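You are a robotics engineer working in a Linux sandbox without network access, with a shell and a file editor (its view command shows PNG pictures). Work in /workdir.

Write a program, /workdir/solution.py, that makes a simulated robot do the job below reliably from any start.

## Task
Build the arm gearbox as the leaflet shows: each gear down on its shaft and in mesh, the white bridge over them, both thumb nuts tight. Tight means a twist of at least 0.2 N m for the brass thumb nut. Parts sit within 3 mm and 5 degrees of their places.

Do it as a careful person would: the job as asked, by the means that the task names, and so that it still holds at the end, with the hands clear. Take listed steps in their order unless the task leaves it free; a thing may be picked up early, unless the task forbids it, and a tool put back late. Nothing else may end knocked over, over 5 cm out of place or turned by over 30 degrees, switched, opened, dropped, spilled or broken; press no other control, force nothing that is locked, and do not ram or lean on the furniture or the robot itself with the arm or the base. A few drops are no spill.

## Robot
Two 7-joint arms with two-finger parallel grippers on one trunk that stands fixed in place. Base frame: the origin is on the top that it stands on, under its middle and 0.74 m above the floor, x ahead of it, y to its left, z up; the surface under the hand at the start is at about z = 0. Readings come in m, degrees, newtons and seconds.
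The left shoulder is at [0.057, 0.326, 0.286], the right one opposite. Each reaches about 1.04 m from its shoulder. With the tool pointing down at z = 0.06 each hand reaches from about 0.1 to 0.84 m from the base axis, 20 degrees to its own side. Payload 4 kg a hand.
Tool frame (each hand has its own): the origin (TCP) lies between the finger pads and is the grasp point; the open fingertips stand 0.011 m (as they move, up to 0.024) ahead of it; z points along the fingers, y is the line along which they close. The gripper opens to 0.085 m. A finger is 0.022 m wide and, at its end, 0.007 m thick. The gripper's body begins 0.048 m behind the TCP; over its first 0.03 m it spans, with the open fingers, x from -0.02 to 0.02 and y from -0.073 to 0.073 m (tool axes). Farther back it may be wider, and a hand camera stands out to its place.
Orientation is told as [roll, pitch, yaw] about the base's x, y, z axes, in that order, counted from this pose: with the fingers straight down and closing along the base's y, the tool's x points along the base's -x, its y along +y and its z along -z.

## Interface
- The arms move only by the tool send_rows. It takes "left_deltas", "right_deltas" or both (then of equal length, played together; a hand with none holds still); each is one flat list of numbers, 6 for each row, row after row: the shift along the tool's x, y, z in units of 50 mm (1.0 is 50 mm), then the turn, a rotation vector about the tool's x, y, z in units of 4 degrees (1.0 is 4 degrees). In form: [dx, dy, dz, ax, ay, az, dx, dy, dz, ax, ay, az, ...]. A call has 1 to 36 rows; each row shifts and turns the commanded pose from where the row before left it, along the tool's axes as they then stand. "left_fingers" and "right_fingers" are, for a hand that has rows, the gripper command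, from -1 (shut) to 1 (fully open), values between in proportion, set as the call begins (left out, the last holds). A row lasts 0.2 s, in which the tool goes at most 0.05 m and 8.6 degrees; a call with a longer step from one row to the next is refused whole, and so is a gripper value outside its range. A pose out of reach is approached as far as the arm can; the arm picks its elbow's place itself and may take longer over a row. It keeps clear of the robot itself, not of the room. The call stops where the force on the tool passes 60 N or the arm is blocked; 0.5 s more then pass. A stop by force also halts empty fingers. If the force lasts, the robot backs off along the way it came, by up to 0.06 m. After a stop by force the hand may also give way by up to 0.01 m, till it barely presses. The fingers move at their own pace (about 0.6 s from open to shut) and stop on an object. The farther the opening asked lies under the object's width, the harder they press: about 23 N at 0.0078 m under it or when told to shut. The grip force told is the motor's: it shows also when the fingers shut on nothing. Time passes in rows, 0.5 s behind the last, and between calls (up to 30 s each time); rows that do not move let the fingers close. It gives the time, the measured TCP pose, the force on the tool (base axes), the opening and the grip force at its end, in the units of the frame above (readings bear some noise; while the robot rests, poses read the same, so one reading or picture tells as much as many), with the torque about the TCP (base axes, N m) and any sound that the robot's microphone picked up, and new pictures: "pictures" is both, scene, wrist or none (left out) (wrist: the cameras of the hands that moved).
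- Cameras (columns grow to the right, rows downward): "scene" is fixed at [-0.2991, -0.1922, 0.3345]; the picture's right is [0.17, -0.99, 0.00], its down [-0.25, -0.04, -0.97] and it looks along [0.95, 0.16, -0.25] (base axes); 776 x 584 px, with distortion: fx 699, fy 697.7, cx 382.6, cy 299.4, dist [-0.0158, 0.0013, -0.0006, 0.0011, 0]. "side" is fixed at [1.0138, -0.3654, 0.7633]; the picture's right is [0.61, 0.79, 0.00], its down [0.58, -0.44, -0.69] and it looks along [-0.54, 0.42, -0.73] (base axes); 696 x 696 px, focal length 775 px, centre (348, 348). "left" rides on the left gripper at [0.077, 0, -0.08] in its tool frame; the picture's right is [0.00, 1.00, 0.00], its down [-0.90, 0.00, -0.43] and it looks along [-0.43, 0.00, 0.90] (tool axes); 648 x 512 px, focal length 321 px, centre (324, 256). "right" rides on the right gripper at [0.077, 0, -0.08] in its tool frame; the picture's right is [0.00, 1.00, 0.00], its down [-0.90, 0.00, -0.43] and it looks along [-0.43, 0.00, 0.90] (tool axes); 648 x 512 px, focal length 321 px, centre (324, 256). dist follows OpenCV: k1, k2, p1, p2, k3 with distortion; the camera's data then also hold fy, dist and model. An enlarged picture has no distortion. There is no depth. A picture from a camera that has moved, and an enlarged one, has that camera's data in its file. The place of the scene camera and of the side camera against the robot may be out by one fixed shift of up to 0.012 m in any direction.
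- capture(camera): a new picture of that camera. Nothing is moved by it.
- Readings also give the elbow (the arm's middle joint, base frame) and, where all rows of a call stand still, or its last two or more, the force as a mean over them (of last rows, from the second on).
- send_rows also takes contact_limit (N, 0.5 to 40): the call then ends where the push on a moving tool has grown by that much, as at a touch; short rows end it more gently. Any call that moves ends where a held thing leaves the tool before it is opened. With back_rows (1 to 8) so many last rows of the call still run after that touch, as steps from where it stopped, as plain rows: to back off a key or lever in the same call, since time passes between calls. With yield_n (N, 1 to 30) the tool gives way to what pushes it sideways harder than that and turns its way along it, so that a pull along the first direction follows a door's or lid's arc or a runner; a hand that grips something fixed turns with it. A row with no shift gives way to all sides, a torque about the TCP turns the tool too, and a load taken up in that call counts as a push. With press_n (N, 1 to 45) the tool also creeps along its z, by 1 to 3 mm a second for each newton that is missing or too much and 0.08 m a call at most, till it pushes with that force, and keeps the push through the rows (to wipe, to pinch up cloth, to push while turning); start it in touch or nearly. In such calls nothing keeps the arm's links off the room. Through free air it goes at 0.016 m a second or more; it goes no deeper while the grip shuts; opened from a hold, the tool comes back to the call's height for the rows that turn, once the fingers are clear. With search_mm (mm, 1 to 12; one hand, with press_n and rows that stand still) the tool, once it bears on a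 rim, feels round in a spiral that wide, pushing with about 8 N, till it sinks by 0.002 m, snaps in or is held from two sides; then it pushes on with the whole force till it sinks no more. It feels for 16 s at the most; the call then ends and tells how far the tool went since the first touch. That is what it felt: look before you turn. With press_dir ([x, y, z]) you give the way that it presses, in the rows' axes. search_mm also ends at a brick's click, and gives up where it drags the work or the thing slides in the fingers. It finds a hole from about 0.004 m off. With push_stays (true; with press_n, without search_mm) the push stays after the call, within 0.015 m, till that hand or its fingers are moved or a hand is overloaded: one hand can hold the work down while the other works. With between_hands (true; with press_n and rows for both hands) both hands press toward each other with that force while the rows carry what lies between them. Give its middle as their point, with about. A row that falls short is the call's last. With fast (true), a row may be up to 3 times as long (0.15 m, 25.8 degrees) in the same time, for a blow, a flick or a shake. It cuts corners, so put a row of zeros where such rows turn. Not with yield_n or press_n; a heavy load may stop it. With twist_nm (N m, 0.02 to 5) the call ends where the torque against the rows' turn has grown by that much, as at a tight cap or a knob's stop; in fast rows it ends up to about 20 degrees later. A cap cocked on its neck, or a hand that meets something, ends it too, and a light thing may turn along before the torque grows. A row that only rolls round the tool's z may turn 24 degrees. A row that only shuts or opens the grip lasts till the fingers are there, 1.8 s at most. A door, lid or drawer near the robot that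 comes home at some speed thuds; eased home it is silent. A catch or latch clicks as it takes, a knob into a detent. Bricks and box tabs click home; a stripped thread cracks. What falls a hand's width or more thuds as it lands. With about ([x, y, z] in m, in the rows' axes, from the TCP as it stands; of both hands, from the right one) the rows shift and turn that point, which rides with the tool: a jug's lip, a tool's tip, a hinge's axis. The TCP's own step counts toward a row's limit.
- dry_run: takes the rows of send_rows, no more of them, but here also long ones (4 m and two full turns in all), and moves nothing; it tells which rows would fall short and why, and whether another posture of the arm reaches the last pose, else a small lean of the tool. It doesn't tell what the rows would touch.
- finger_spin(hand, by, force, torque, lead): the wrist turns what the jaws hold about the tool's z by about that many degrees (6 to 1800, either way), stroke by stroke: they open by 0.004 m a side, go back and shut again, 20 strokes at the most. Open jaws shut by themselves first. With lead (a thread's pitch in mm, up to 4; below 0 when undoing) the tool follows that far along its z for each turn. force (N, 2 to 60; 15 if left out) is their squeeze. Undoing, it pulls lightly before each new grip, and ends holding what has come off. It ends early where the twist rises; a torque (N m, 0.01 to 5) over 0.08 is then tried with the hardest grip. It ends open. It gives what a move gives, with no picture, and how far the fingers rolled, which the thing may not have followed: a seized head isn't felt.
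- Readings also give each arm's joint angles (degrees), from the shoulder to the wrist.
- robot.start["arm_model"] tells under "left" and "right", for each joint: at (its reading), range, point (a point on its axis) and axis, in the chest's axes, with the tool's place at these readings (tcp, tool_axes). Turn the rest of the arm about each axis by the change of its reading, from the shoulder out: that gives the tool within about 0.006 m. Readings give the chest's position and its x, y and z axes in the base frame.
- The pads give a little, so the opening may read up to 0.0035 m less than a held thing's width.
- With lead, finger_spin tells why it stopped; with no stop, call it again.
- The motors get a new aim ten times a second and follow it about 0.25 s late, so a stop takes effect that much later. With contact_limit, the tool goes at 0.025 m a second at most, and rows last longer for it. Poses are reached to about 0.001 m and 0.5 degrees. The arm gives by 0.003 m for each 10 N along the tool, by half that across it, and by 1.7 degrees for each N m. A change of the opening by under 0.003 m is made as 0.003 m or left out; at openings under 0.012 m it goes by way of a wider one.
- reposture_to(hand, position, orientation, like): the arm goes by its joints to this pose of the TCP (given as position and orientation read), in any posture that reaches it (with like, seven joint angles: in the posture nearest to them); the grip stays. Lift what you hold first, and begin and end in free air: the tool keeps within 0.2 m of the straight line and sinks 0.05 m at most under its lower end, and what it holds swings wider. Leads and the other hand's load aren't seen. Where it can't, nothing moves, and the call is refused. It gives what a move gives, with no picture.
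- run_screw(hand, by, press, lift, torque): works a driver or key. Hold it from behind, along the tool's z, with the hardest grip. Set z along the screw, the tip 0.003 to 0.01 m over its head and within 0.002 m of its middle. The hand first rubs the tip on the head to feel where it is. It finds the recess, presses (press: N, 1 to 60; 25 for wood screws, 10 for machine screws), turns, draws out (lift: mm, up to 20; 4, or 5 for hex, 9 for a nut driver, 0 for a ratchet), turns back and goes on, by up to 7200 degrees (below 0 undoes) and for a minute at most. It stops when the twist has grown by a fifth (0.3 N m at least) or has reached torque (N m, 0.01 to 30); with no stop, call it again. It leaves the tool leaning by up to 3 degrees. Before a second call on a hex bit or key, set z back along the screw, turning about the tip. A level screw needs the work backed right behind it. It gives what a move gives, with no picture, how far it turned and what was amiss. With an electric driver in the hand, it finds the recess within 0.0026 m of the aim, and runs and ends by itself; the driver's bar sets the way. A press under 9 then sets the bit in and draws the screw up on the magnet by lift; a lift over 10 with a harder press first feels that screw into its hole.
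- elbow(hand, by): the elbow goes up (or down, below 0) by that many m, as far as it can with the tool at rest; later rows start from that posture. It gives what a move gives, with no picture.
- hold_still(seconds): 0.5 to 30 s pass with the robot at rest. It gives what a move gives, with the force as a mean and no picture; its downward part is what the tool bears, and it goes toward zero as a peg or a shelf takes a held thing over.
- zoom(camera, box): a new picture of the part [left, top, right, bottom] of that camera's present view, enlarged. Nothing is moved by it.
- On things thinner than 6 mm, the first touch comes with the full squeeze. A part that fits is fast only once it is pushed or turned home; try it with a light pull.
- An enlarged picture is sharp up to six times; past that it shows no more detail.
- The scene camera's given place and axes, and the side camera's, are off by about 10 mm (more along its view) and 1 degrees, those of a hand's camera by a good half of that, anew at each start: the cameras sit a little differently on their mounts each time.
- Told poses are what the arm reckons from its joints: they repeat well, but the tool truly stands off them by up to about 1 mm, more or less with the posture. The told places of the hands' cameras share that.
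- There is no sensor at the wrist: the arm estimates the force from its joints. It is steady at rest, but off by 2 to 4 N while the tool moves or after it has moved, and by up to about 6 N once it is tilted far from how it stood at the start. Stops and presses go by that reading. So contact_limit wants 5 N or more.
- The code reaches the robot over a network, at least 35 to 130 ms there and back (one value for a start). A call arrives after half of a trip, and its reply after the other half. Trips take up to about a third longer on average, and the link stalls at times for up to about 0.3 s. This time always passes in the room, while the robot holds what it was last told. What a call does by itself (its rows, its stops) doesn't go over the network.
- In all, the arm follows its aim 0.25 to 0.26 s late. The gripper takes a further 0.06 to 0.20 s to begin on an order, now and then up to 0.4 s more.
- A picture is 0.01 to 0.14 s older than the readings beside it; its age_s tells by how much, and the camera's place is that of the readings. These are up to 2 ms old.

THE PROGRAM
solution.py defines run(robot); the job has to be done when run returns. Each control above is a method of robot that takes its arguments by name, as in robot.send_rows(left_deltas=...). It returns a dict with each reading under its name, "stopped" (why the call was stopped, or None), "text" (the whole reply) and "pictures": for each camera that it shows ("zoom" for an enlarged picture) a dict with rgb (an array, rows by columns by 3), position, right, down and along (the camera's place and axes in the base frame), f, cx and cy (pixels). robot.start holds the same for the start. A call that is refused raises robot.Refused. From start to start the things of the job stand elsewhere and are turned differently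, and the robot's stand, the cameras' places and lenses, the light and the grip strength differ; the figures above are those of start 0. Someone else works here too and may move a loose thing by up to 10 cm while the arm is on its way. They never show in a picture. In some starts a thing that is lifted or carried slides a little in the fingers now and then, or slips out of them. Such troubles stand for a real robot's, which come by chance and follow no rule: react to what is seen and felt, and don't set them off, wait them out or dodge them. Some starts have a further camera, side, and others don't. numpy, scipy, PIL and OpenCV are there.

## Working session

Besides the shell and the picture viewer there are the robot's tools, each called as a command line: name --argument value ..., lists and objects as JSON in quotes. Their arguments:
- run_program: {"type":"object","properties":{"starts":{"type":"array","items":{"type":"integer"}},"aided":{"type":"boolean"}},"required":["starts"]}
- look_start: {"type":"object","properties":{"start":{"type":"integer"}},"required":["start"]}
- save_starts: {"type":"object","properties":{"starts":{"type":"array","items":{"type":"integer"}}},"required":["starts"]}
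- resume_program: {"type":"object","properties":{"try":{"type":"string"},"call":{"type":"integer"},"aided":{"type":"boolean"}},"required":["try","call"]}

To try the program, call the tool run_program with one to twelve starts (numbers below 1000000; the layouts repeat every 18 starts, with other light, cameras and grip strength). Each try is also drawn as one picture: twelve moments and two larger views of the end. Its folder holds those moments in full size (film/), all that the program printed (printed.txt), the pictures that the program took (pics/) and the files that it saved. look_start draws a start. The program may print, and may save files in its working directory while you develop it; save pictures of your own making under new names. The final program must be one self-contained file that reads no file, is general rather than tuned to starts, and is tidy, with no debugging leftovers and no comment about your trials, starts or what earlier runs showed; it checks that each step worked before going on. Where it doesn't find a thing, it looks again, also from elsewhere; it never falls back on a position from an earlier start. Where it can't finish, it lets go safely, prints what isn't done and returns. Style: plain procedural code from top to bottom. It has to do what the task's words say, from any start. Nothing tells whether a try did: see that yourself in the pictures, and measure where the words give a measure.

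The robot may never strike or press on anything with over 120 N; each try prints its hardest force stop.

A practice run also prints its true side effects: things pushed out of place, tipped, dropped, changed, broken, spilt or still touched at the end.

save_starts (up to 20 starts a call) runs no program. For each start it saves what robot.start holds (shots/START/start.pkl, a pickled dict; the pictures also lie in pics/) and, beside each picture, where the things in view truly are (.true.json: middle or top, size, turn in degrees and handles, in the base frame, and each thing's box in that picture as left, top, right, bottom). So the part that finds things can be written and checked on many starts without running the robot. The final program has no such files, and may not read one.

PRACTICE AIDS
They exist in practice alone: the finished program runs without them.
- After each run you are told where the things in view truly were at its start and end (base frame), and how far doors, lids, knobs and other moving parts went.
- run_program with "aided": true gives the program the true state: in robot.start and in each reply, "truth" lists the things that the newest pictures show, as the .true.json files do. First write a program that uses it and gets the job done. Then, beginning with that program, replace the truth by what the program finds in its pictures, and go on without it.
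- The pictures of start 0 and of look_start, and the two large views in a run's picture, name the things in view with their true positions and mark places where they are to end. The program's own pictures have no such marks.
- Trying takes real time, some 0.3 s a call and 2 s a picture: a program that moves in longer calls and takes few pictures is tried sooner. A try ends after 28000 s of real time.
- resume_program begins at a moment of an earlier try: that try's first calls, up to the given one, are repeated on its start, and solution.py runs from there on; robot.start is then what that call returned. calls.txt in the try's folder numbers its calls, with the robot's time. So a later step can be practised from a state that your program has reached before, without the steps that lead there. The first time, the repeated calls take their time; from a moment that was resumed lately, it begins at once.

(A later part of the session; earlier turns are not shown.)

```bash
cd /workdir && ls && wc -l src/*.py && cat mk.sh && cat src/a_base.py
```

```text
dev
mk.sh
pics
runs
shots
solution.py
src
start0
  358 src/a_base.py
  281 src/b_see.py
  119 src/c_fit.py
  171 src/d_find.py
  166 src/e_grasp.py
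  112 src/f_build.py
 1207 total
cd /workdir; cat src/*.py > dev/sol.py; cat src/*.py dev/tail_log.py dev/${1:-run_full}.py > solution.py; python3 -c "import solution"
"""Builds the arm gearbox: four gears, the bridge and two thumb nuts, in the leaflet's order.

Lengths are in m and angles in degrees. A pose is a pair (position, 3 x 3 axes) in the base frame.
The board's and the frame's axes: x along the shafts from the motor end, y toward the leaflet, z up.
"""
from functools import cache
from itertools import product
from types import SimpleNamespace

import cv2
import numpy as np
from scipy import ndimage
from scipy.optimize import least_squares
from scipy.spatial.transform import Rotation

X, Y, Z = np.eye(3)
ORIGIN = (np.zeros(3), np.eye(3))
ALL_WAYS = np.array([[np.sqrt(1 - z * z) * np.cos(2.4 * i), np.sqrt(1 - z * z) * np.sin(2.4 * i), z]
                     for i, z in enumerate(np.linspace(1, -1, 500))])
DOWN = np.diag([-1.0, 1.0, -1.0])
SIDE = {"left": 1, "right": -1}
CAMERA_MOUNT = (np.array([0.077, 0.0, -0.08]),
                Rotation.from_matrix(np.c_[[0, 1, 0], [-0.9032, 0, -0.4292], [-0.4292, 0, 0.9032]]).as_matrix())
# The gripper's body, the camera, the wrist's sensor and the wrist, as boxes in the tool's axes.
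HAND_BOXES = (([-0.02, -0.073, -0.08], [0.02, 0.073, -0.048]), ([-0.055, -0.038, -0.15], [0.038, 0.038, -0.072]),
              ([0.03, -0.024, -0.115], [0.1, 0.024, -0.068]), ([0.03, -0.046, -0.165], [0.085, 0.046, -0.12]),
              ([-0.042, -0.042, -0.35], [0.042, 0.042, -0.15]))
OPEN = 0.085
TRAVEL_Z = 0.18
SET_DOWN_PITCH = (-42, 60)

BOARD_HALF, BOARD_TOP, BOARD_COLOUR = np.array([0.36, 0.15]), 0.01, np.array([0.77, 1.0, 1.13])
FRAME_ON_BOARD = np.array([0.0, -0.03, 0.0])
LEAFLET_FOOT, LEAFLET_LEAN = 0.195, 28.0
RESTS, WALLS = (0.162, 0.288), (0.6, 0.44)
PLATE_HALF, PLATE_TOP, PLATE_UNDER = np.array([0.104, 0.03]), 0.064, 0.058
POSTS, POST_TOP, STUD_TOP = (-0.0918, 0.0918), 0.103, 0.12
# For each gear: its shaft's place along the frame, and the heights of the shaft's collar and tip.
SHAFTS = {"pinion": (-0.0516, 0.065, 0.086), "blue gear": (-0.0172, 0.065, 0.11),
          "yellow gear": (0.0172, 0.0745, 0.11), "green gear": (0.0516, 0.084, 0.11)}

# A part's origin is the middle of its underside. Rings and rims are level circles (x, y, z, radius): the rings span
# its outline, the rims are sharp edges on its upper or lower face. Holds are (height, width), the best one first.
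BORE = [(0, 0, 0.018, 0.00314), (0, 0, 0, 0.00314)]
WHEEL = [(0, 0, 0.0006, 0.0254), (0, 0, 0.0069, 0.0257), (0, 0, 0.018, 0.011)]
PINION = SimpleNamespace(name="pinion", colour="orange", holds=[(0.0135, 0.015), (0.004, 0.023)],
                         rims=[*BORE, (0, 0, 0.018, 0.00755)],
                         rings=[(0, 0, 0.0004, 0.0112), (0, 0, 0.0067, 0.0116), (0, 0, 0.018, 0.0075)])
BLUE, YELLOW, GREEN = (SimpleNamespace(name=colour + " gear", colour=colour, holds=[(0.0135, 0.023), (0.004, 0.051)],
                                       rims=BORE, rings=WHEEL) for colour in ("blue", "yellow", "green"))
BRIDGE = SimpleNamespace(name="bridge", colour="white", holds=[(0.0025, 0.024)],
                         rims=[(s * x, 0, 0.009, 0.00325) for x in (0.0172, 0.0516, 0.0918) for s in (-1, 1)],
                         rings=[(x, y, z, 0) for x in (-0.103, 0.103) for y in (-0.012, 0.012) for z in (0, 0.009)])
NUT = SimpleNamespace(name="thumb nut", colour="yellow", holds=[(0.009, 0.0267)],
                      rims=[(0, 0, 0.014, 0.0033), (0, 0, 0.014, 0.0128), (0, 0, 0, 0.0033), (0, 0, 0.004, 0.0128)],
                      rings=[(0, 0, 0, 0.006), (0, 0, 0.0046, 0.01325), (0, 0, 0.0132, 0.01325)])


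class Trouble(Exception):
    """A step did not work out."""


# ---------------------------------------------------------------- geometry

def unit(v):
    return np.asarray(v, float) / (np.linalg.norm(v, axis=-1, keepdims=True) + 1e-12)


def turn(axis, degrees):
    return Rotation.from_rotvec(unit(axis) * np.radians(degrees)).as_matrix()


def turn_by(vector):
    return Rotation.from_rotvec(vector).as_matrix()


def wrap(degrees):
    return (degrees + 180) % 360 - 180


def angle_between(a, b):
    return np.degrees(np.arccos(np.clip(unit(a) @ unit(b), -1, 1)))


def angle_about(a, b, axis):
    return np.degrees(np.arctan2(np.cross(a, b) @ axis, a @ b - (a @ axis) * (b @ axis)))


def swing(a, b):
    """The rotation vector that takes direction a to direction b by the shortest way."""
    return unit(np.cross(a, b) + 1e-9 * X) * np.radians(angle_between(a, b))


def out_of(pose, points):
    return np.asarray(points) @ pose[1].T + pose[0]


def into(pose, points):
    return (np.asarray(points) - pose[0]) @ pose[1]


def chain(outer, inner):
    return out_of(outer, inner[0]), outer[1] @ inner[1]


def inverse(pose):
    return -pose[0] @ pose[1], pose[1].T


def shifted(pose, shift):
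    return pose[0] + shift, pose[1]


def at_height(pose, z):
    return np.array([pose[0][0], pose[0][1], z]), pose[1]


def nudged(pose, change):
    """The pose shifted along and turned about its own axes by the six numbers of change."""
    return chain(pose, (change[:3], turn_by(change[3:6])))


def between(a, b, t):
    return a[0] + t * (b[0] - a[0]), a[1] @ turn_by(t * Rotation.from_matrix(a[1].T @ b[1]).as_rotvec())


def box(pose, low, high):
    low, high = np.minimum(low, high), np.maximum(low, high)
    return (out_of(pose, (low + high) / 2), pose[1]), (high - low) / 2


def cylinder(pose, x, radius, low, high):
    return (out_of(pose, [x, 0, (low + high) / 2]), pose[1]), np.array([radius, (high - low) / 2])


def distance_to(solid, points):
    """How far the points are outside a box (three half sizes) or a cylinder (radius, half height)."""
    pose, half = solid
    local = np.abs(into(pose, points))
    if len(half) == 2:
        local = np.stack([np.hypot(local[..., 0], local[..., 1]), local[..., 2]], -1)
    beyond = local - half
    return np.linalg.norm(np.maximum(beyond, 0), axis=-1) + np.minimum(beyond.max(-1), 0)


def hidden(eye, points, solids, margin=0.0):
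    """Which of the points the box around one of the solids hides from the eye."""
    result = np.zeros(len(points), bool)
    for pose, half in solids:
        start, half = into(pose, eye), half[[0, -2, -1]]
        way = into(pose, points) - start + 1e-12
        a, b = (-half - margin - start) / way, (half + margin - start) / way
        enter, leave = np.minimum(a, b).max(1), np.maximum(a, b).min(1)
        result |= (enter < leave) & (enter < 0.995) & (leave > 0)
    return result


# ---------------------------------------------------------------- the arms

def fingertip(gap):
    """How far the fingertips stand ahead of the TCP at this opening."""
    return np.interp(gap, [0, 0.025, 0.04, 0.05, 0.06, 0.073, 0.085],
                     [0.0244, 0.024, 0.0227, 0.0212, 0.0187, 0.0152, 0.011])


def finger_boxes(tool, gap):
    tip, half = fingertip(gap), gap / 2
    return [box(tool, [-x, s * inner, back], [x, s * outer, front]) for s in (-1, 1)
            for x, inner, outer, back, front in ((0.011, half, half + 0.0075, tip - 0.038, tip),
                                                 (0.009, half, half + 0.015, tip - 0.038, tip - 0.006),
                                                 (0.019, half, half + 0.032, -0.06, tip - 0.037))]


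def camera_toward(heading, pitch=0.0):
    """Tool axes with the fingers down and the camera on the side of this heading."""
    return turn(Z, heading - 180) @ DOWN @ turn(Y, pitch)


def heading_of(v):
    return np.degrees(np.arctan2(v[1], v[0]))


def arm_lengths(start, hand):
    model = start["arm_model"][hand]
    joints = np.array(model["point"])
    return SimpleNamespace(shoulder=np.r_[joints[0, :2], joints[1, 2]] + start["chest position"],
                           upper=np.linalg.norm(joints[3] - joints[1]), fore=np.linalg.norm(joints[5] - joints[3]),
                           hand=np.linalg.norm(model["tcp"] - joints[5]))


def posture(job, hand, tool):
    """The joint angles that reach this pose with the elbow straight up."""
    arm, along = job.arms[hand], tool[1][:, 2]
    wrist = tool[0] - arm.hand * along - arm.shoulder
    span, outward = np.linalg.norm(wrist), unit(wrist * [1, 1, 0])
    bend = np.arccos(np.clip((span ** 2 - arm.upper ** 2 - arm.fore ** 2) / (2 * arm.upper * arm.fore), -1, 1))
    lean = np.arccos(wrist[2] / span) - np.arctan2(arm.fore * np.sin(bend), arm.upper + arm.fore * np.cos(bend))
    fore = np.sin(lean + bend) * outward + np.cos(lean + bend) * Z
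    hinge = unit(np.cross(fore, along))
    s = SIDE[hand]
    return np.array([-s * heading_of(wrist), np.degrees(lean), 0.0, np.degrees(bend),
                     s * angle_about(np.cross(Z, outward), hinge, fore), angle_between(fore, along),
                     s * angle_about(-hinge, tool[1][:, 1], along)])


def strain(job, hand, tool):
    """About 0 for a pose that the arm takes with ease, more near its limits, infinite beyond them."""
    heading, _, _, bend, roll, flex, twist = np.abs(posture(job, hand, tool))
    wrist = tool[0] - job.arms[hand].hand * tool[1][:, 2]
    across = -min(SIDE[hand] * tool[0][1], SIDE[hand] * wrist[1])
    if not (22 < bend < 141 and 16 < flex < 110 and roll < 80 and twist < 155 and heading < 100 and across < 0.27):
        return np.inf
    return ((twist / 130) ** 4 + (roll / 70) ** 4 + max(0, 28 - flex) / 12 + max(0, 40 - bend) / 20
            + max(0, bend - 135) / 12 + max(0, across - 0.12) / 0.05)


def lattice(solid, spacing):
    pose, half = solid
    steps = [np.linspace(-h, h, int(2 * h / spacing) + 2) for h in half]
    return out_of(pose, np.stack(np.meshgrid(*steps), -1).reshape(-1, 3))


@cache
def hand_points(gap):
    """Points all over the fingers, and all over the rest of the hand, in the tool's axes."""
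    return (np.concatenate([lattice(solid, 0.012) for solid in finger_boxes(ORIGIN, gap)]),
            np.concatenate([lattice(box(ORIGIN, low, high), 0.03) for low, high in HAND_BOXES]))


def room_at(tool, points, solids):
    placed = out_of(tool, points)
    return min(distance_to(solid, placed).min() for solid in solids)


def measured(job, hand):
    axes = Rotation.from_euler("xyz", job.now[hand + "_orientation"], degrees=True).as_matrix() @ DOWN
    return np.array(job.now[hand + "_position"], float), axes


def gap_of(job, hand):
    return job.now[hand + "_finger_gap"]


def follow(job, hand, poses, gap=None, **options):
    """Takes the tool through the poses, one a row, and tells why it was stopped, if it was.

    Rows count from the commanded pose, which no reading gives: job.aim keeps track of it.
    """
    if gap is not None:
        options[hand + "_fingers"] = float(np.clip(2 * gap / OPEN - 1, -1, 1))
    for first in range(0, len(poses), 36):
        begin, rows = job.aim[hand], []
        last = begin
        for pose in poses[first:first + 36]:
            shift, axes = chain(inverse(last), pose)
            rows += [*(shift / 0.05), *(Rotation.from_matrix(axes).as_rotvec(degrees=True) / 4)]
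            last = pose
        job.now = job.robot.send_rows(**{hand + "_deltas": [float(v) for v in rows]}, **options)
        here = measured(job, hand)
        miss = np.r_[into(last, here[0]), Rotation.from_matrix(last[1].T @ here[1]).as_rotvec()]
        way = unit(last[0] - begin[0])
        if "row's line" in (job.now["stopped"] or "") and np.allclose(begin[1], last[1], atol=0.02):
            job.aim[hand] = (begin[0] + way * (way @ (here[0] - begin[0])), last[1])
        elif job.now["stopped"] or "press_n" in options or np.linalg.norm(miss * [1, 1, 1, 0.1, 0.1, 0.1]) > 0.004:
            job.aim[hand] = here
        else:
            job.aim[hand] = nudged(last, 0.25 * miss)
            continue
        return job.now["stopped"] or (None if "press_n" in options else "the hand fell short")
    return None


def way_to(job, hand, goal, step):
    begin = job.aim[hand]
    turned = np.degrees(Rotation.from_matrix(begin[1].T @ goal[1]).magnitude())
    count = int(max(np.linalg.norm(goal[0] - begin[0]) / step, turned / 8)) + 1
    return [between(begin, goal, i / count) for i in range(1, count + 1)]


def move(job, hand, goal, gap=None, step=0.03, **options):
    """A short, straight move through free air."""
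    stopped = follow(job, hand, way_to(job, hand, goal, step), gap, **options)
    if stopped:
        raise Trouble(f"the {hand} hand did not get there ({stopped})")


def feel(job, hand, goal, force=6.0, step=0.004):
    """A slow move that ends at a touch; tells whether it touched."""
    return bool(follow(job, hand, way_to(job, hand, goal, step), contact_limit=force))


def set_fingers(job, hand, gap):
    follow(job, hand, [job.aim[hand]] * 2, gap)


def settle(job):
    job.now = job.robot.hold_still(seconds=0.5)


def take_posture(job, hand, pose, joints=None):
    joints = posture(job, hand, pose) if joints is None else joints
    angles = Rotation.from_matrix(pose[1] @ DOWN).as_euler("xyz", degrees=True)
    job.now = job.robot.reposture_to(hand=hand, position=pose[0].tolist(), orientation=angles.tolist(),
                                     like=joints.tolist())
    job.aim[hand] = measured(job, hand) if job.now["stopped"] else pose
    if job.now["stopped"]:
        raise Trouble(f"the {hand} hand did not get there ({job.now['stopped']})")


def cross(job, hand, goal):
    """A long move, made by the joints in short legs: rows would let the elbow swing out toward the walls."""
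    begin, arm = job.aim[hand], job.arms[hand]
    first, last = (posture(job, hand, pose)[6] for pose in (begin, goal))
    count = int(np.linalg.norm(goal[0] - begin[0]) / 0.17) + 1
    for t in np.arange(1, count) / count:
        place = begin[0] + t * (goal[0] - begin[0])
        axes = turn_by(t * swing(begin[1][:, 2], goal[1][:, 2])) @ begin[1]
        outward = (place - arm.hand * axes[:, 2] - arm.shoulder) * [1, 1, 0]
        place += unit(outward) * max(0, 0.25 - np.linalg.norm(outward))
        twist = first + t * (last - first) - posture(job, hand, (place, axes))[6]
        take_posture(job, hand, (place, axes @ turn(Z, SIDE[hand] * twist)))
    take_posture(job, hand, goal)


def rise(job, hand):
    if job.aim[hand][0][2] < TRAVEL_Z - 0.01:
        move(job, hand, at_height(job.aim[hand], TRAVEL_Z))


def travel(job, hand, goal):
    """Up, across above everything on the board, and down to the goal. The other hand is parked first."""
    if job.working not in (None, hand):
        park(job, job.working)
    job.working = hand
    rise(job, hand)
    cross(job, hand, at_height(goal, max(TRAVEL_Z, goal[0][2])))
    if goal[0][2] < TRAVEL_Z:
        move(job, hand, goal)


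def parking(hand):
    return np.array([0.3, 0.4 * SIDE[hand], 0.31]), camera_toward(0)


def park(job, hand):
    travel(job, hand, parking(hand))
    job.working = None


def fold(job, hand):
    """Folds the arm up over its own base, with the elbow low and the wrist bent the way it is."""
    folded = np.array([0.15, 0.33 * SIDE[hand], 0.27]), camera_toward(25 * SIDE[hand])
    joints = posture(job, hand, folded)
    if job.now[hand + "_joint angles"][5] < 0:
        joints[4:] = np.copysign(170, job.now[hand + "_joint angles"][4]), -joints[5], wrap(joints[6] + 180)
    take_posture(job, hand, folded, joints)
```

```bash
cd /workdir && cat src/b_see.py src/c_fit.py
```

```text
# ---------------------------------------------------------------- pictures

def view_of(picture, eye=None, gains=1):
    """A picture with its camera; the eye's axes are the picture's right, its down and the way it looks."""
    told = (np.array(picture["position"]), np.c_[picture["right"], picture["down"], picture["along"]])
    rgb = cv2.GaussianBlur((picture["rgb"] * gains).astype(np.float32), (0, 0), 0.9)
    return SimpleNamespace(rgb=rgb, eye=eye or told, f=picture["f"], size=np.array(rgb.shape[1::-1]),
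                           centre=np.array([picture["cx"], picture["cy"]]) - 0.5, screens=[])


def pixels_of(view, points, eye=None):
    local = into(eye or view.eye, points)
    return view.centre + view.f * local[..., :2] / np.maximum(local[..., 2:], 1e-3)


def rays_of(view, pixels):
    flat = (np.asarray(pixels) - view.centre) / view.f
    return unit(np.concatenate([flat, np.ones_like(flat[..., :1])], -1) @ view.eye[1].T)


def in_picture(view, pixels, border=2):
    return ((pixels >= border) & (pixels <= view.size - 1 - border)).all(-1)


def sample(image, pixels):
    """The image's values at a two-dimensional array of pixels."""
    pixels = pixels.astype(np.float32)
    return cv2.remap(image, pixels[..., 0], pixels[..., 1], cv2.INTER_CUBIC, borderMode=cv2.BORDER_REPLICATE)


def ball(centre, radius):
    return centre + radius * np.r_[np.eye(3), -np.eye(3)]


def look(job, hand, points=None):
    """A picture by the hand's camera, enlarged to the points if there are any."""
    settle(job)
    tool = measured(job, hand)
    eye = chain(tool, job.mount.get(hand, CAMERA_MOUNT))
    if points is None:
        picture = job.robot.capture(camera=hand)["pictures"][hand]
    else:
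        lens = job.lens[hand]
        pixels = np.clip(pixels_of(lens, points, eye), 0, lens.size)
        half = lens.size * np.clip((np.ptp(pixels, axis=0) / lens.size).max(), 1 / 6, 1) / 2
        middle = np.clip((pixels.min(0) + pixels.max(0)) / 2, half, lens.size - half)
        corners = [int(round(v)) for v in (*(middle - half), *(middle + half))]
        picture = job.robot.zoom(camera=hand, box=corners)["pictures"]["zoom"]
    view = view_of(picture, eye, job.gains.get(hand, 1))
    view.tool, view.screens = tool, finger_boxes(tool, gap_of(job, hand))
    return view


def colour_mask(view, colour):
    r, g, b = np.moveaxis(view.rgb + 3, 2, 0)
    if colour == "blue":
        return (b > 1.45 * g) & (b > 2.1 * r)
    if colour == "green":
        return (g > 1.5 * r) & (g > 1.22 * b)
    if colour == "orange":
        return (r > np.where(r > 225, 1.3, 1.45) * g) & (r > 1.8 * b)
    if colour == "yellow":
        return (g > np.where(g > 215, 1.35, 1.75) * b) & (r > 0.9 * g) & (r < 1.45 * g)
    return (r > 0.89 * g) & (r < 1.08 * g) & (b > 0.88 * g) & (b < 1.08 * g) & (g > 90)


def edge_normals(view, points, tangents):
    pixels = pixels_of(view, points)
    along = unit(pixels_of(view, points + 1e-4 * tangents) - pixels)
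    return pixels, along[:, ::-1] * [-1, 1]


def nearest_edges(view, points, tangents, reach):
    """For points on a model's edges: those near a true edge, that edge's pixels, and the normals."""
    pixels, normals = edge_normals(view, points, tangents)
    steps = np.arange(-reach - 1, reach + 1.01, 0.2)
    lines = sample(view.rgb, pixels[:, None] + normals[:, None] * steps[:, None])
    slope = np.linalg.norm(lines[:, 5:] - lines[:, :-5], axis=2)
    best = slope.argmax(1)
    good = in_picture(view, pixels, reach + 2) & (slope.max(1) > 4) & (best > 0) & (best < slope.shape[1] - 1)
    return points[good], (pixels + normals * (steps[best] + 0.5)[:, None])[good], normals[good]


def line_edge(a, b, count):
    a, b = np.array(a), np.array(b)
    return np.c_[a + np.linspace(0.06, 0.94, count)[:, None] * (b - a), np.tile(unit(b - a), (count, 1))]


def circle_edge(x, y, z, radius, count):
    t = np.linspace(0, 2 * np.pi, count, endpoint=False)
    return np.c_[x + radius * np.cos(t), y + radius * np.sin(t), z + 0 * t, -np.sin(t), np.cos(t), 0 * t]


def placed_edges(view, pose, edges, margin):
    """The points and tangents of a model's edges at this pose, without those behind the fingers."""
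    points = out_of(pose, edges[:, :3])
    shown = ~hidden(view.eye[0], points, view.screens, margin)
    return points[shown], edges[shown, 3:] @ pose[1].T


# ---------------------------------------------------------------- the board and the frame

def find_board(views):
    """The board's pose, from a plan of where the pictures show board and where bare table; or None."""
    cell, middle = 0.005, np.array([0.45, 0.0, 0.0])
    steps = np.arange(-130, 131) * cell
    grid = np.stack([*np.meshgrid(steps, steps, indexing="ij"), np.full((261, 261), BOARD_TOP)], -1)
    board, table = np.zeros((2, 261, 261), np.float32)
    for view in views:
        pixels = pixels_of(view, middle + grid)
        r, g, b = np.moveaxis(sample(view.rgb, pixels).clip(1), 2, 0)
        blueness = np.where((r < 0.92 * g) & (r > 0.6 * g) & (g > 45) & in_picture(view, pixels), np.log(b / g), 9)
        # The board is bluer than the table by a known step, whatever the camera's colour cast.
        split = max(np.arange(-0.06, 0.125, 0.01),
                    key=lambda s: sum(np.sqrt((np.abs(blueness - s - step) < 0.03).sum()) for step in (-0.08, 0.08)))
        board += np.abs(blueness - split - 0.11) < 0.09
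        table += np.abs(blueness - split + 0.11) < 0.09

    def total(plan, length, width, y):
        sums = cv2.boxFilter(plan, -1, (int(width / cell) | 1, int(length / cell) | 1), normalize=False)
        return np.roll(sums, -round(y / cell), 1) * cell ** 2

    best, found = 0.08, None
    for yaw in range(0, 360, 2):
        axes = turn(Z, yaw)
        where = (grid @ axes.T)[..., 1::-1] / cell + 130
        blue, green = sample(board, where), sample(table, where)
        # Neither shows under the frame and under the leaflet, which tells the board's two sides apart.
        score = (total(blue - green, *(2 * BOARD_HALF), 0) - 2 * total(blue, 0.2, 0.07, FRAME_ON_BOARD[1])
                 - total(green, 0.2, 0.12, LEAFLET_FOOT + 0.1))
        i, j = np.unravel_index(score.argmax(), score.shape)
        if score[i, j] > best:
            best, found = score[i, j], (middle + axes @ [steps[i], steps[j], 0], axes)
    return found


def frame_edges(eye):
    """The edges of the bare frame that show well from this place, in the frame's axes."""
    length, width = PLATE_HALF
    edges, rods = [], []
    for s in (-1, 1):
        z = PLATE_UNDER if s * eye[1] > width else PLATE_TOP
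        edges.append(line_edge([-length, s * width, z], [length, s * width, z], 40))
        if s * eye[0] < length - 0.01:
            edges.append(line_edge([s * length, -width, PLATE_TOP], [s * length, width, PLATE_TOP], 16))
    for x in POSTS:
        rods += [(x, 0.007, PLATE_TOP, POST_TOP), (x, 0.0029, POST_TOP, STUD_TOP)]
        edges += [circle_edge(x, 0, POST_TOP, 0.007, 16), circle_edge(x, 0, STUD_TOP, 0.002, 10)]
    for x, collar, tip in SHAFTS.values():
        rods.append((x, 0.003, collar, tip))
        edges += [circle_edge(x, 0, collar, 0.006, 12), circle_edge(x, 0, tip, 0.002, 10)]
    for x, radius, low, high in rods:
        aside = radius * unit(np.cross(Z, eye - x * X))
        edges += [line_edge([x, 0, low] + s * aside, [x, 0, high] + s * aside, 10) for s in (-1, 1)]
    return np.concatenate(edges)


def spot_frame(view, guess):
    """Where near the guess the frame's edges lie best on those of this picture, and how well."""
    soft = cv2.GaussianBlur(view.rgb, (0, 0), 2.0)
    slopes = [cv2.Sobel(soft, cv2.CV_32F, *order, scale=1 / 8) for order in ((1, 0), (0, 1))]
    steps = np.arange(-0.036, 0.0361, 0.0015)
    shifts = np.array([[x, y, 0] for x in steps for y in steps])
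    best = (-1.0, guess)
    for yaw in np.arange(-4.5, 4.6, 1.5):
        pose = (guess[0], turn(Z, yaw) @ guess[1])
        points, tangents = placed_edges(view, pose, frame_edges(into(pose, view.eye[0]))[::2], 0.006)
        normals = edge_normals(view, points, tangents)[1]
        pixels = pixels_of(view, points + shifts[:, None])
        across = sum(sample(slope, pixels) * normals[:, [k]] for k, slope in enumerate(slopes))
        score = (np.tanh(np.linalg.norm(across, axis=2) / 5) * in_picture(view, pixels)).mean(1)
        if score.max() > best[0]:
            best = (score.max(), shifted(pose, shifts[score.argmax()]))
    return best


def fit_frame(views, guess):
    """The camera's place on the hand and the frame's pose that explain all views, and the share of edges met."""
    def poses(change):
        return nudged(CAMERA_MOUNT, change[:6]), nudged(guess, change[6:])

    def misses(change, matches):
        mount, frame = poses(change)
        errors = [((pixels_of(view, out_of(frame, points), chain(view.tool, mount)) - pixels) * normals).sum(1)
                  for view, (points, pixels, normals) in zip(views, matches)]
        return np.concatenate(errors + [change / [0.02, 0.02, 0.02, 0.03, 0.03, 0.03, 1, 1, 0.001, 0.003, 0.003, 1]])

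    marks = np.repeat([[x, y, z] for x in POSTS for y, z in ((-0.03, 0.06), (0.03, 0.06), (0, 0.11))], 2, 0)
    matches = [(marks, pixels_of(view, out_of(spot_frame(view, guess)[1], marks)), np.tile(np.eye(2), (6, 1)) / 6)
               for view in views]
    change = least_squares(misses, np.zeros(12), args=(matches,), loss="soft_l1", x_scale=0.001).x
    for reach in (10, 7, 5, 3, 2, 2):
        mount, frame = poses(change)
        matches, count = [], 0
        for view in views:
            view.eye = chain(view.tool, mount)
            points, tangents = placed_edges(view, frame, frame_edges(into(frame, view.eye[0])), 0.002)
            count += in_picture(view, pixels_of(view, points)).sum()
            points, pixels, normals = nearest_edges(view, points, tangents, reach)
            matches.append((into(frame, points), pixels, normals))
        fit = least_squares(misses, change, args=(matches,), loss="cauchy", f_scale=reach / 4, x_scale=0.001)
        change = fit.x
    return *poses(change), (np.abs(fit.fun) < 1).sum() / max(count, 1)


def white_balance(views, frame):
    """The gains that give the board around the frame its true colour."""
    points = out_of(frame, [[x, y, BOARD_TOP] for x in np.linspace(-0.15, 0.15, 20) for y in (-0.1, -0.08, 0.08, 0.1)])
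    colours = []
    for view in views:
        pixels = pixels_of(view, points)
        shown = in_picture(view, pixels) & ~hidden(view.eye[0], points, view.screens, 0.01)
        colours += list(sample(view.rgb, pixels[None])[0][shown])
    colour = np.median(np.array(colours) / np.array(colours)[:, [1]].clip(1), 0)
    return BOARD_COLOUR / colour


def calibrate(job, hand):
    """Looks at the bare frame from several sides, to learn where it stands and how the camera sits on the hand."""
    guess = shifted(job.board, job.board[1] @ FRAME_ON_BOARD)
    middle = guess[0] + 0.08 * Z
    outline = out_of(guess, [[x, y, 0.1] for x in (-0.125, 0.125) for y in (-0.055, 0.055)])
    outward = heading_of(middle - job.arms[hand].shoulder)
    for offset in (0, 20):
        views = []
        for heading, pitch, slant in ((-110, 0, 22), (-55, -15, 35), (0, 0, 12), (55, 15, 8), (110, 0, 28)):
            heading = outward + SIDE[hand] * (offset - heading)
            axes = camera_toward(heading, pitch)
            eye = middle + turn(Z, heading) @ turn(Y, slant) @ (0.21 * Z)
            place = eye - axes @ CAMERA_MOUNT[0]
            travel(job, hand, at_height((place, axes), max(place[2], TRAVEL_Z)))
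            views.append(look(job, hand, outline))
        fits = []
        for yaw in (0, 180):
            for view in views:
                view.eye = chain(view.tool, CAMERA_MOUNT)
            fits.append(fit_frame(views, (guess[0], turn(Z, yaw) @ guess[1])))
        mount, frame, share = max(fits, key=lambda fit: fit[2])
        print(f"{hand} hand: frame at {frame[0].round(4)}, {share:.0%} of its edges met")
        if share > 0.45:
            job.mount[hand], job.frame[hand] = mount, frame
            job.board = shifted(frame, -frame[1] @ FRAME_ON_BOARD)
            job.gains[hand] = white_balance(views, frame)
            return
    raise Trouble(f"the {hand} camera does not find the frame")


def get_ready(job):
    """Finds the board and brings the arms into working order. An arm on the leaflet's side stands under
    the wall shelf, where its elbow has no room: it only keeps out of the way."""
    views = [view_of(picture) for picture in job.robot.start["pictures"].values()]
    job.board = find_board(views)
    for hand in SIDE:
        if job.board is None:
            move(job, hand, (np.array([0.38, 0.14 * SIDE[hand], 0.32]), job.aim[hand][1]))
            views += [look(job, hand), view_of(job.robot.capture(camera="scene")["pictures"]["scene"])]
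            job.board = find_board(views)
    if job.board is None:
        raise Trouble("the board is not to be seen")
    free = [hand for hand in SIDE if into(job.board, job.arms[hand].shoulder)[1] < LEAFLET_FOOT]
    for hand in SIDE:
        place, axes = job.aim[hand]
        if hand in free:
            move(job, hand, (np.array([0.36, 0.25 * SIDE[hand], 0.31]), axes))
        elif place[0] > 0.22:
            move(job, hand, at_height(job.aim[hand], np.clip(place[2], 0.31, 0.35)))
            fold(job, hand)
    for hand in free:
        take_posture(job, hand, parking(hand), posture(job, hand, parking(hand)))
        job.hands.append(hand)


def new_job(robot):
    job = SimpleNamespace(robot=robot, now=robot.start, hands=[], working=None, mount={}, gains={}, frame={},
                          board=None, loose=[], built=[], part=None, held=None)
    job.arms = {hand: arm_lengths(robot.start, hand) for hand in SIDE}
    job.aim = {hand: measured(job, hand) for hand in SIDE}
    job.lens = {hand: view_of(robot.start["pictures"][hand]) for hand in SIDE}
    return job


# ---------------------------------------------------------------- a part's pose in pictures

def size_of(part):
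    """The part's middle in its own axes, and the radius of the ball around it."""
    rings = np.array(part.rings)
    middle = rings[:, 2].max() / 2 * Z
    return middle, np.hypot(np.hypot(*rings[:, :2].T) + rings[:, 3], rings[:, 2] - middle[2]).max()


def extent(rings, axes, normals):
    """How far each ring of a part so turned reaches along each normal, from the part's origin."""
    local, rings = normals @ axes, np.array(rings)
    return local @ rings[:, :3].T + np.hypot(local[..., :1], local[..., 1:2]) * rings[:, 3]


def outline_planes(view, part, pose, margin):
    """The outward normals of planes through the eye that touch the part's colour, sought near this pose."""
    points = out_of(pose, np.concatenate([circle_edge(*ring, 16)[:, :3] for ring in part.rings]))
    grown = (points[:, None] + margin * circle_edge(0, 0, 0, 1, 12)[:, :3] @ view.eye[1].T).reshape(-1, 3)
    region = np.zeros(view.rgb.shape[:2], np.uint8)
    cv2.fillConvexPoly(region, cv2.convexHull(pixels_of(view, grown).clip(-9999, 9999).astype(np.int32)), 1)
    mask = cv2.morphologyEx(region & colour_mask(view, part.colour), cv2.MORPH_OPEN, np.ones((3, 3), np.uint8))
    _, labels, stats, _ = cv2.connectedComponentsWithStats(mask)
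    if len(stats) < 2:
        return np.zeros((0, 3))
    large = 1 + np.flatnonzero(stats[1:, 4] > 0.1 * stats[1:, 4].max())
    corners = cv2.convexHull(cv2.findNonZero(np.isin(labels, large).astype(np.uint8)))[:, 0]
    ways = circle_edge(0, 0, 0, 1, 40)
    touches = corners[(corners @ ways[:, :2].T).argmax(0)] + 0.5 * ways[:, :2]
    normals = unit(np.cross(rays_of(view, touches + ways[:, 3:5]), rays_of(view, touches)))
    return normals[in_picture(view, touches)]


def outline_misses(view, part, pose, normals):
    """By how much the part at this pose juts over each plane."""
    juts = extent(part.rings, pose[1], normals) + (normals @ (pose[0] - view.eye[0]))[:, None]
    if part is not NUT:
        return juts.max(1)
    # The nut's knurled side mirrors the board: only its end face is sure to show as brass.
    face = 2 if into(pose, view.eye[0])[2] > 0 else 1
    return np.clip(0, juts[:, face], juts.max(1))


def open_to_view(view, part, pose, normals):
    """Those of the planes that touch the part where nothing screens it."""
    rings = np.array(part.rings)[extent(part.rings, pose[1], normals).argmax(1)]
    touches = out_of(pose, rings[:, :3] + rings[:, 3:] * unit(normals @ pose[1] * [1, 1, 0]))
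    return normals[~hidden(view.eye[0], touches, view.screens, 0.001)]


def rim_matches(view, part, pose, reach):
    """Points on the rims that face the eye, in the part's axes, with the picture's edges; and how many were sought."""
    slant = unit(into(pose, view.eye[0]))[2]
    rims = [circle_edge(*rim, 24) for rim in part.rims if (slant if rim[2] > 0.008 else -slant) > 0.3]
    points, tangents = placed_edges(view, pose, np.concatenate(rims + [np.zeros((0, 6))]), 0.0005)
    if len(points) == 0:
        return points, np.zeros((0, 2)), np.zeros((0, 2)), 0
    sought = in_picture(view, pixels_of(view, points)).sum()
    points, pixels, normals = nearest_edges(view, points, tangents, max(2, reach / pixel_size(view, pose[0])))
    return into(pose, points), pixels, normals, sought


def pixel_size(view, point):
    return into(view.eye, point)[2] / view.f


def fit_part(views, part, guess, doubt):
    """The part's pose in one or two views, and a score up to 1. The doubt is how far the guess may be off:
    in m along the part's axes and in radians about them."""
    def poses(change):
        return [shifted(nudged(guess, change), side * change[6] * skew) for side in (-1, 1)]

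    def misses(change):
        outline = [outline_misses(view, part, pose, normals) for view, pose, normals in zip(views, poses(change), planes)]
        rims = [((pixels_of(view, out_of(pose, points)) - pixels) * normals).sum(1) * pixel_size(view, guess[0])
                for view, pose, (points, pixels, normals, _) in zip(views, poses(change), matches)]
        return np.r_[np.concatenate(outline) / 0.0003, np.concatenate(rims + [[]]) / 0.00015, change / doubt]

    # The lines of sight of two views pass each other by a little, which is fitted too.
    skew = unit(np.cross(views[0].eye[0] - guess[0], views[-1].eye[0] - guess[0]))
    change, doubt = np.zeros(7), np.r_[doubt, 0.0003]
    for margin, reach in ((0.012, 0), (0.005, 0.002), (0.003, 0.001), (0.002, 0.0005)):
        seen = list(zip(views, poses(change)))
        planes = [open_to_view(view, part, pose, outline_planes(view, part, pose, margin)) for view, pose in seen]
        matches = [rim_matches(view, part, pose, reach) for view, pose in seen if reach]
        change = least_squares(misses, change, loss="cauchy", f_scale=margin / 0.002, x_scale=doubt, max_nfev=15).x
    sought = sum(map(len, planes)) + sum(match[3] for match in matches)
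    return nudged(guess, change), (np.abs(misses(change)[:-7]) < 2).sum() / (sought + 5)


def likely_poses(views, part, near):
    """A few poses, differently tilted, in which a round part near this point would show as the views show it."""
    middle, radius = size_of(part)
    planes = [outline_planes(view, part, (near - middle, np.eye(3)), 0.014) for view in views]
    normals = np.concatenate(planes)
    if len(normals) < 20:
        return []
    bounds = np.concatenate([n @ view.eye[0] for view, n in zip(views, planes)])
    greys = [view.rgb.max(2) for view in views]
    rated = []
    for axis in ALL_WAYS:
        axes = turn_by(swing(Z, axis))
        for rings in [part.rings] + [part.rings[2 if axis[2] > 0 else 1:][:1]] * (part is NUT):
            wanted = bounds - extent(rings, axes, normals).max(1)
            place = np.linalg.lstsq(normals, wanted, rcond=None)[0]
            cost = np.minimum(np.abs(normals @ place - wanted), 0.002).mean() / 0.001
            for view, grey in zip(views, greys):
                slant = unit(view.eye[0] - place) @ axis
                circles = [circle_edge(0, 0, 2 * middle[2] * (slant > 0), r, 10)[:, :3] for r in (0.002, 0.005)]
                bore, around = sample(grey, pixels_of(view, out_of((place, axes), circles))).mean(1)
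                cost += min(1, 2 * abs(slant)) * (min(bore / max(around, 1), 1) - 0.8)
            rated.append((cost, (place, axes)))
    poses = []
    for _, pose in sorted(rated, key=lambda pair: pair[0]):
        if len(poses) < 4 and all(angle_between(pose[1][:, 2], other[1][:, 2]) > 15 for other in poses):
            poses.append(pose)
    return poses
```

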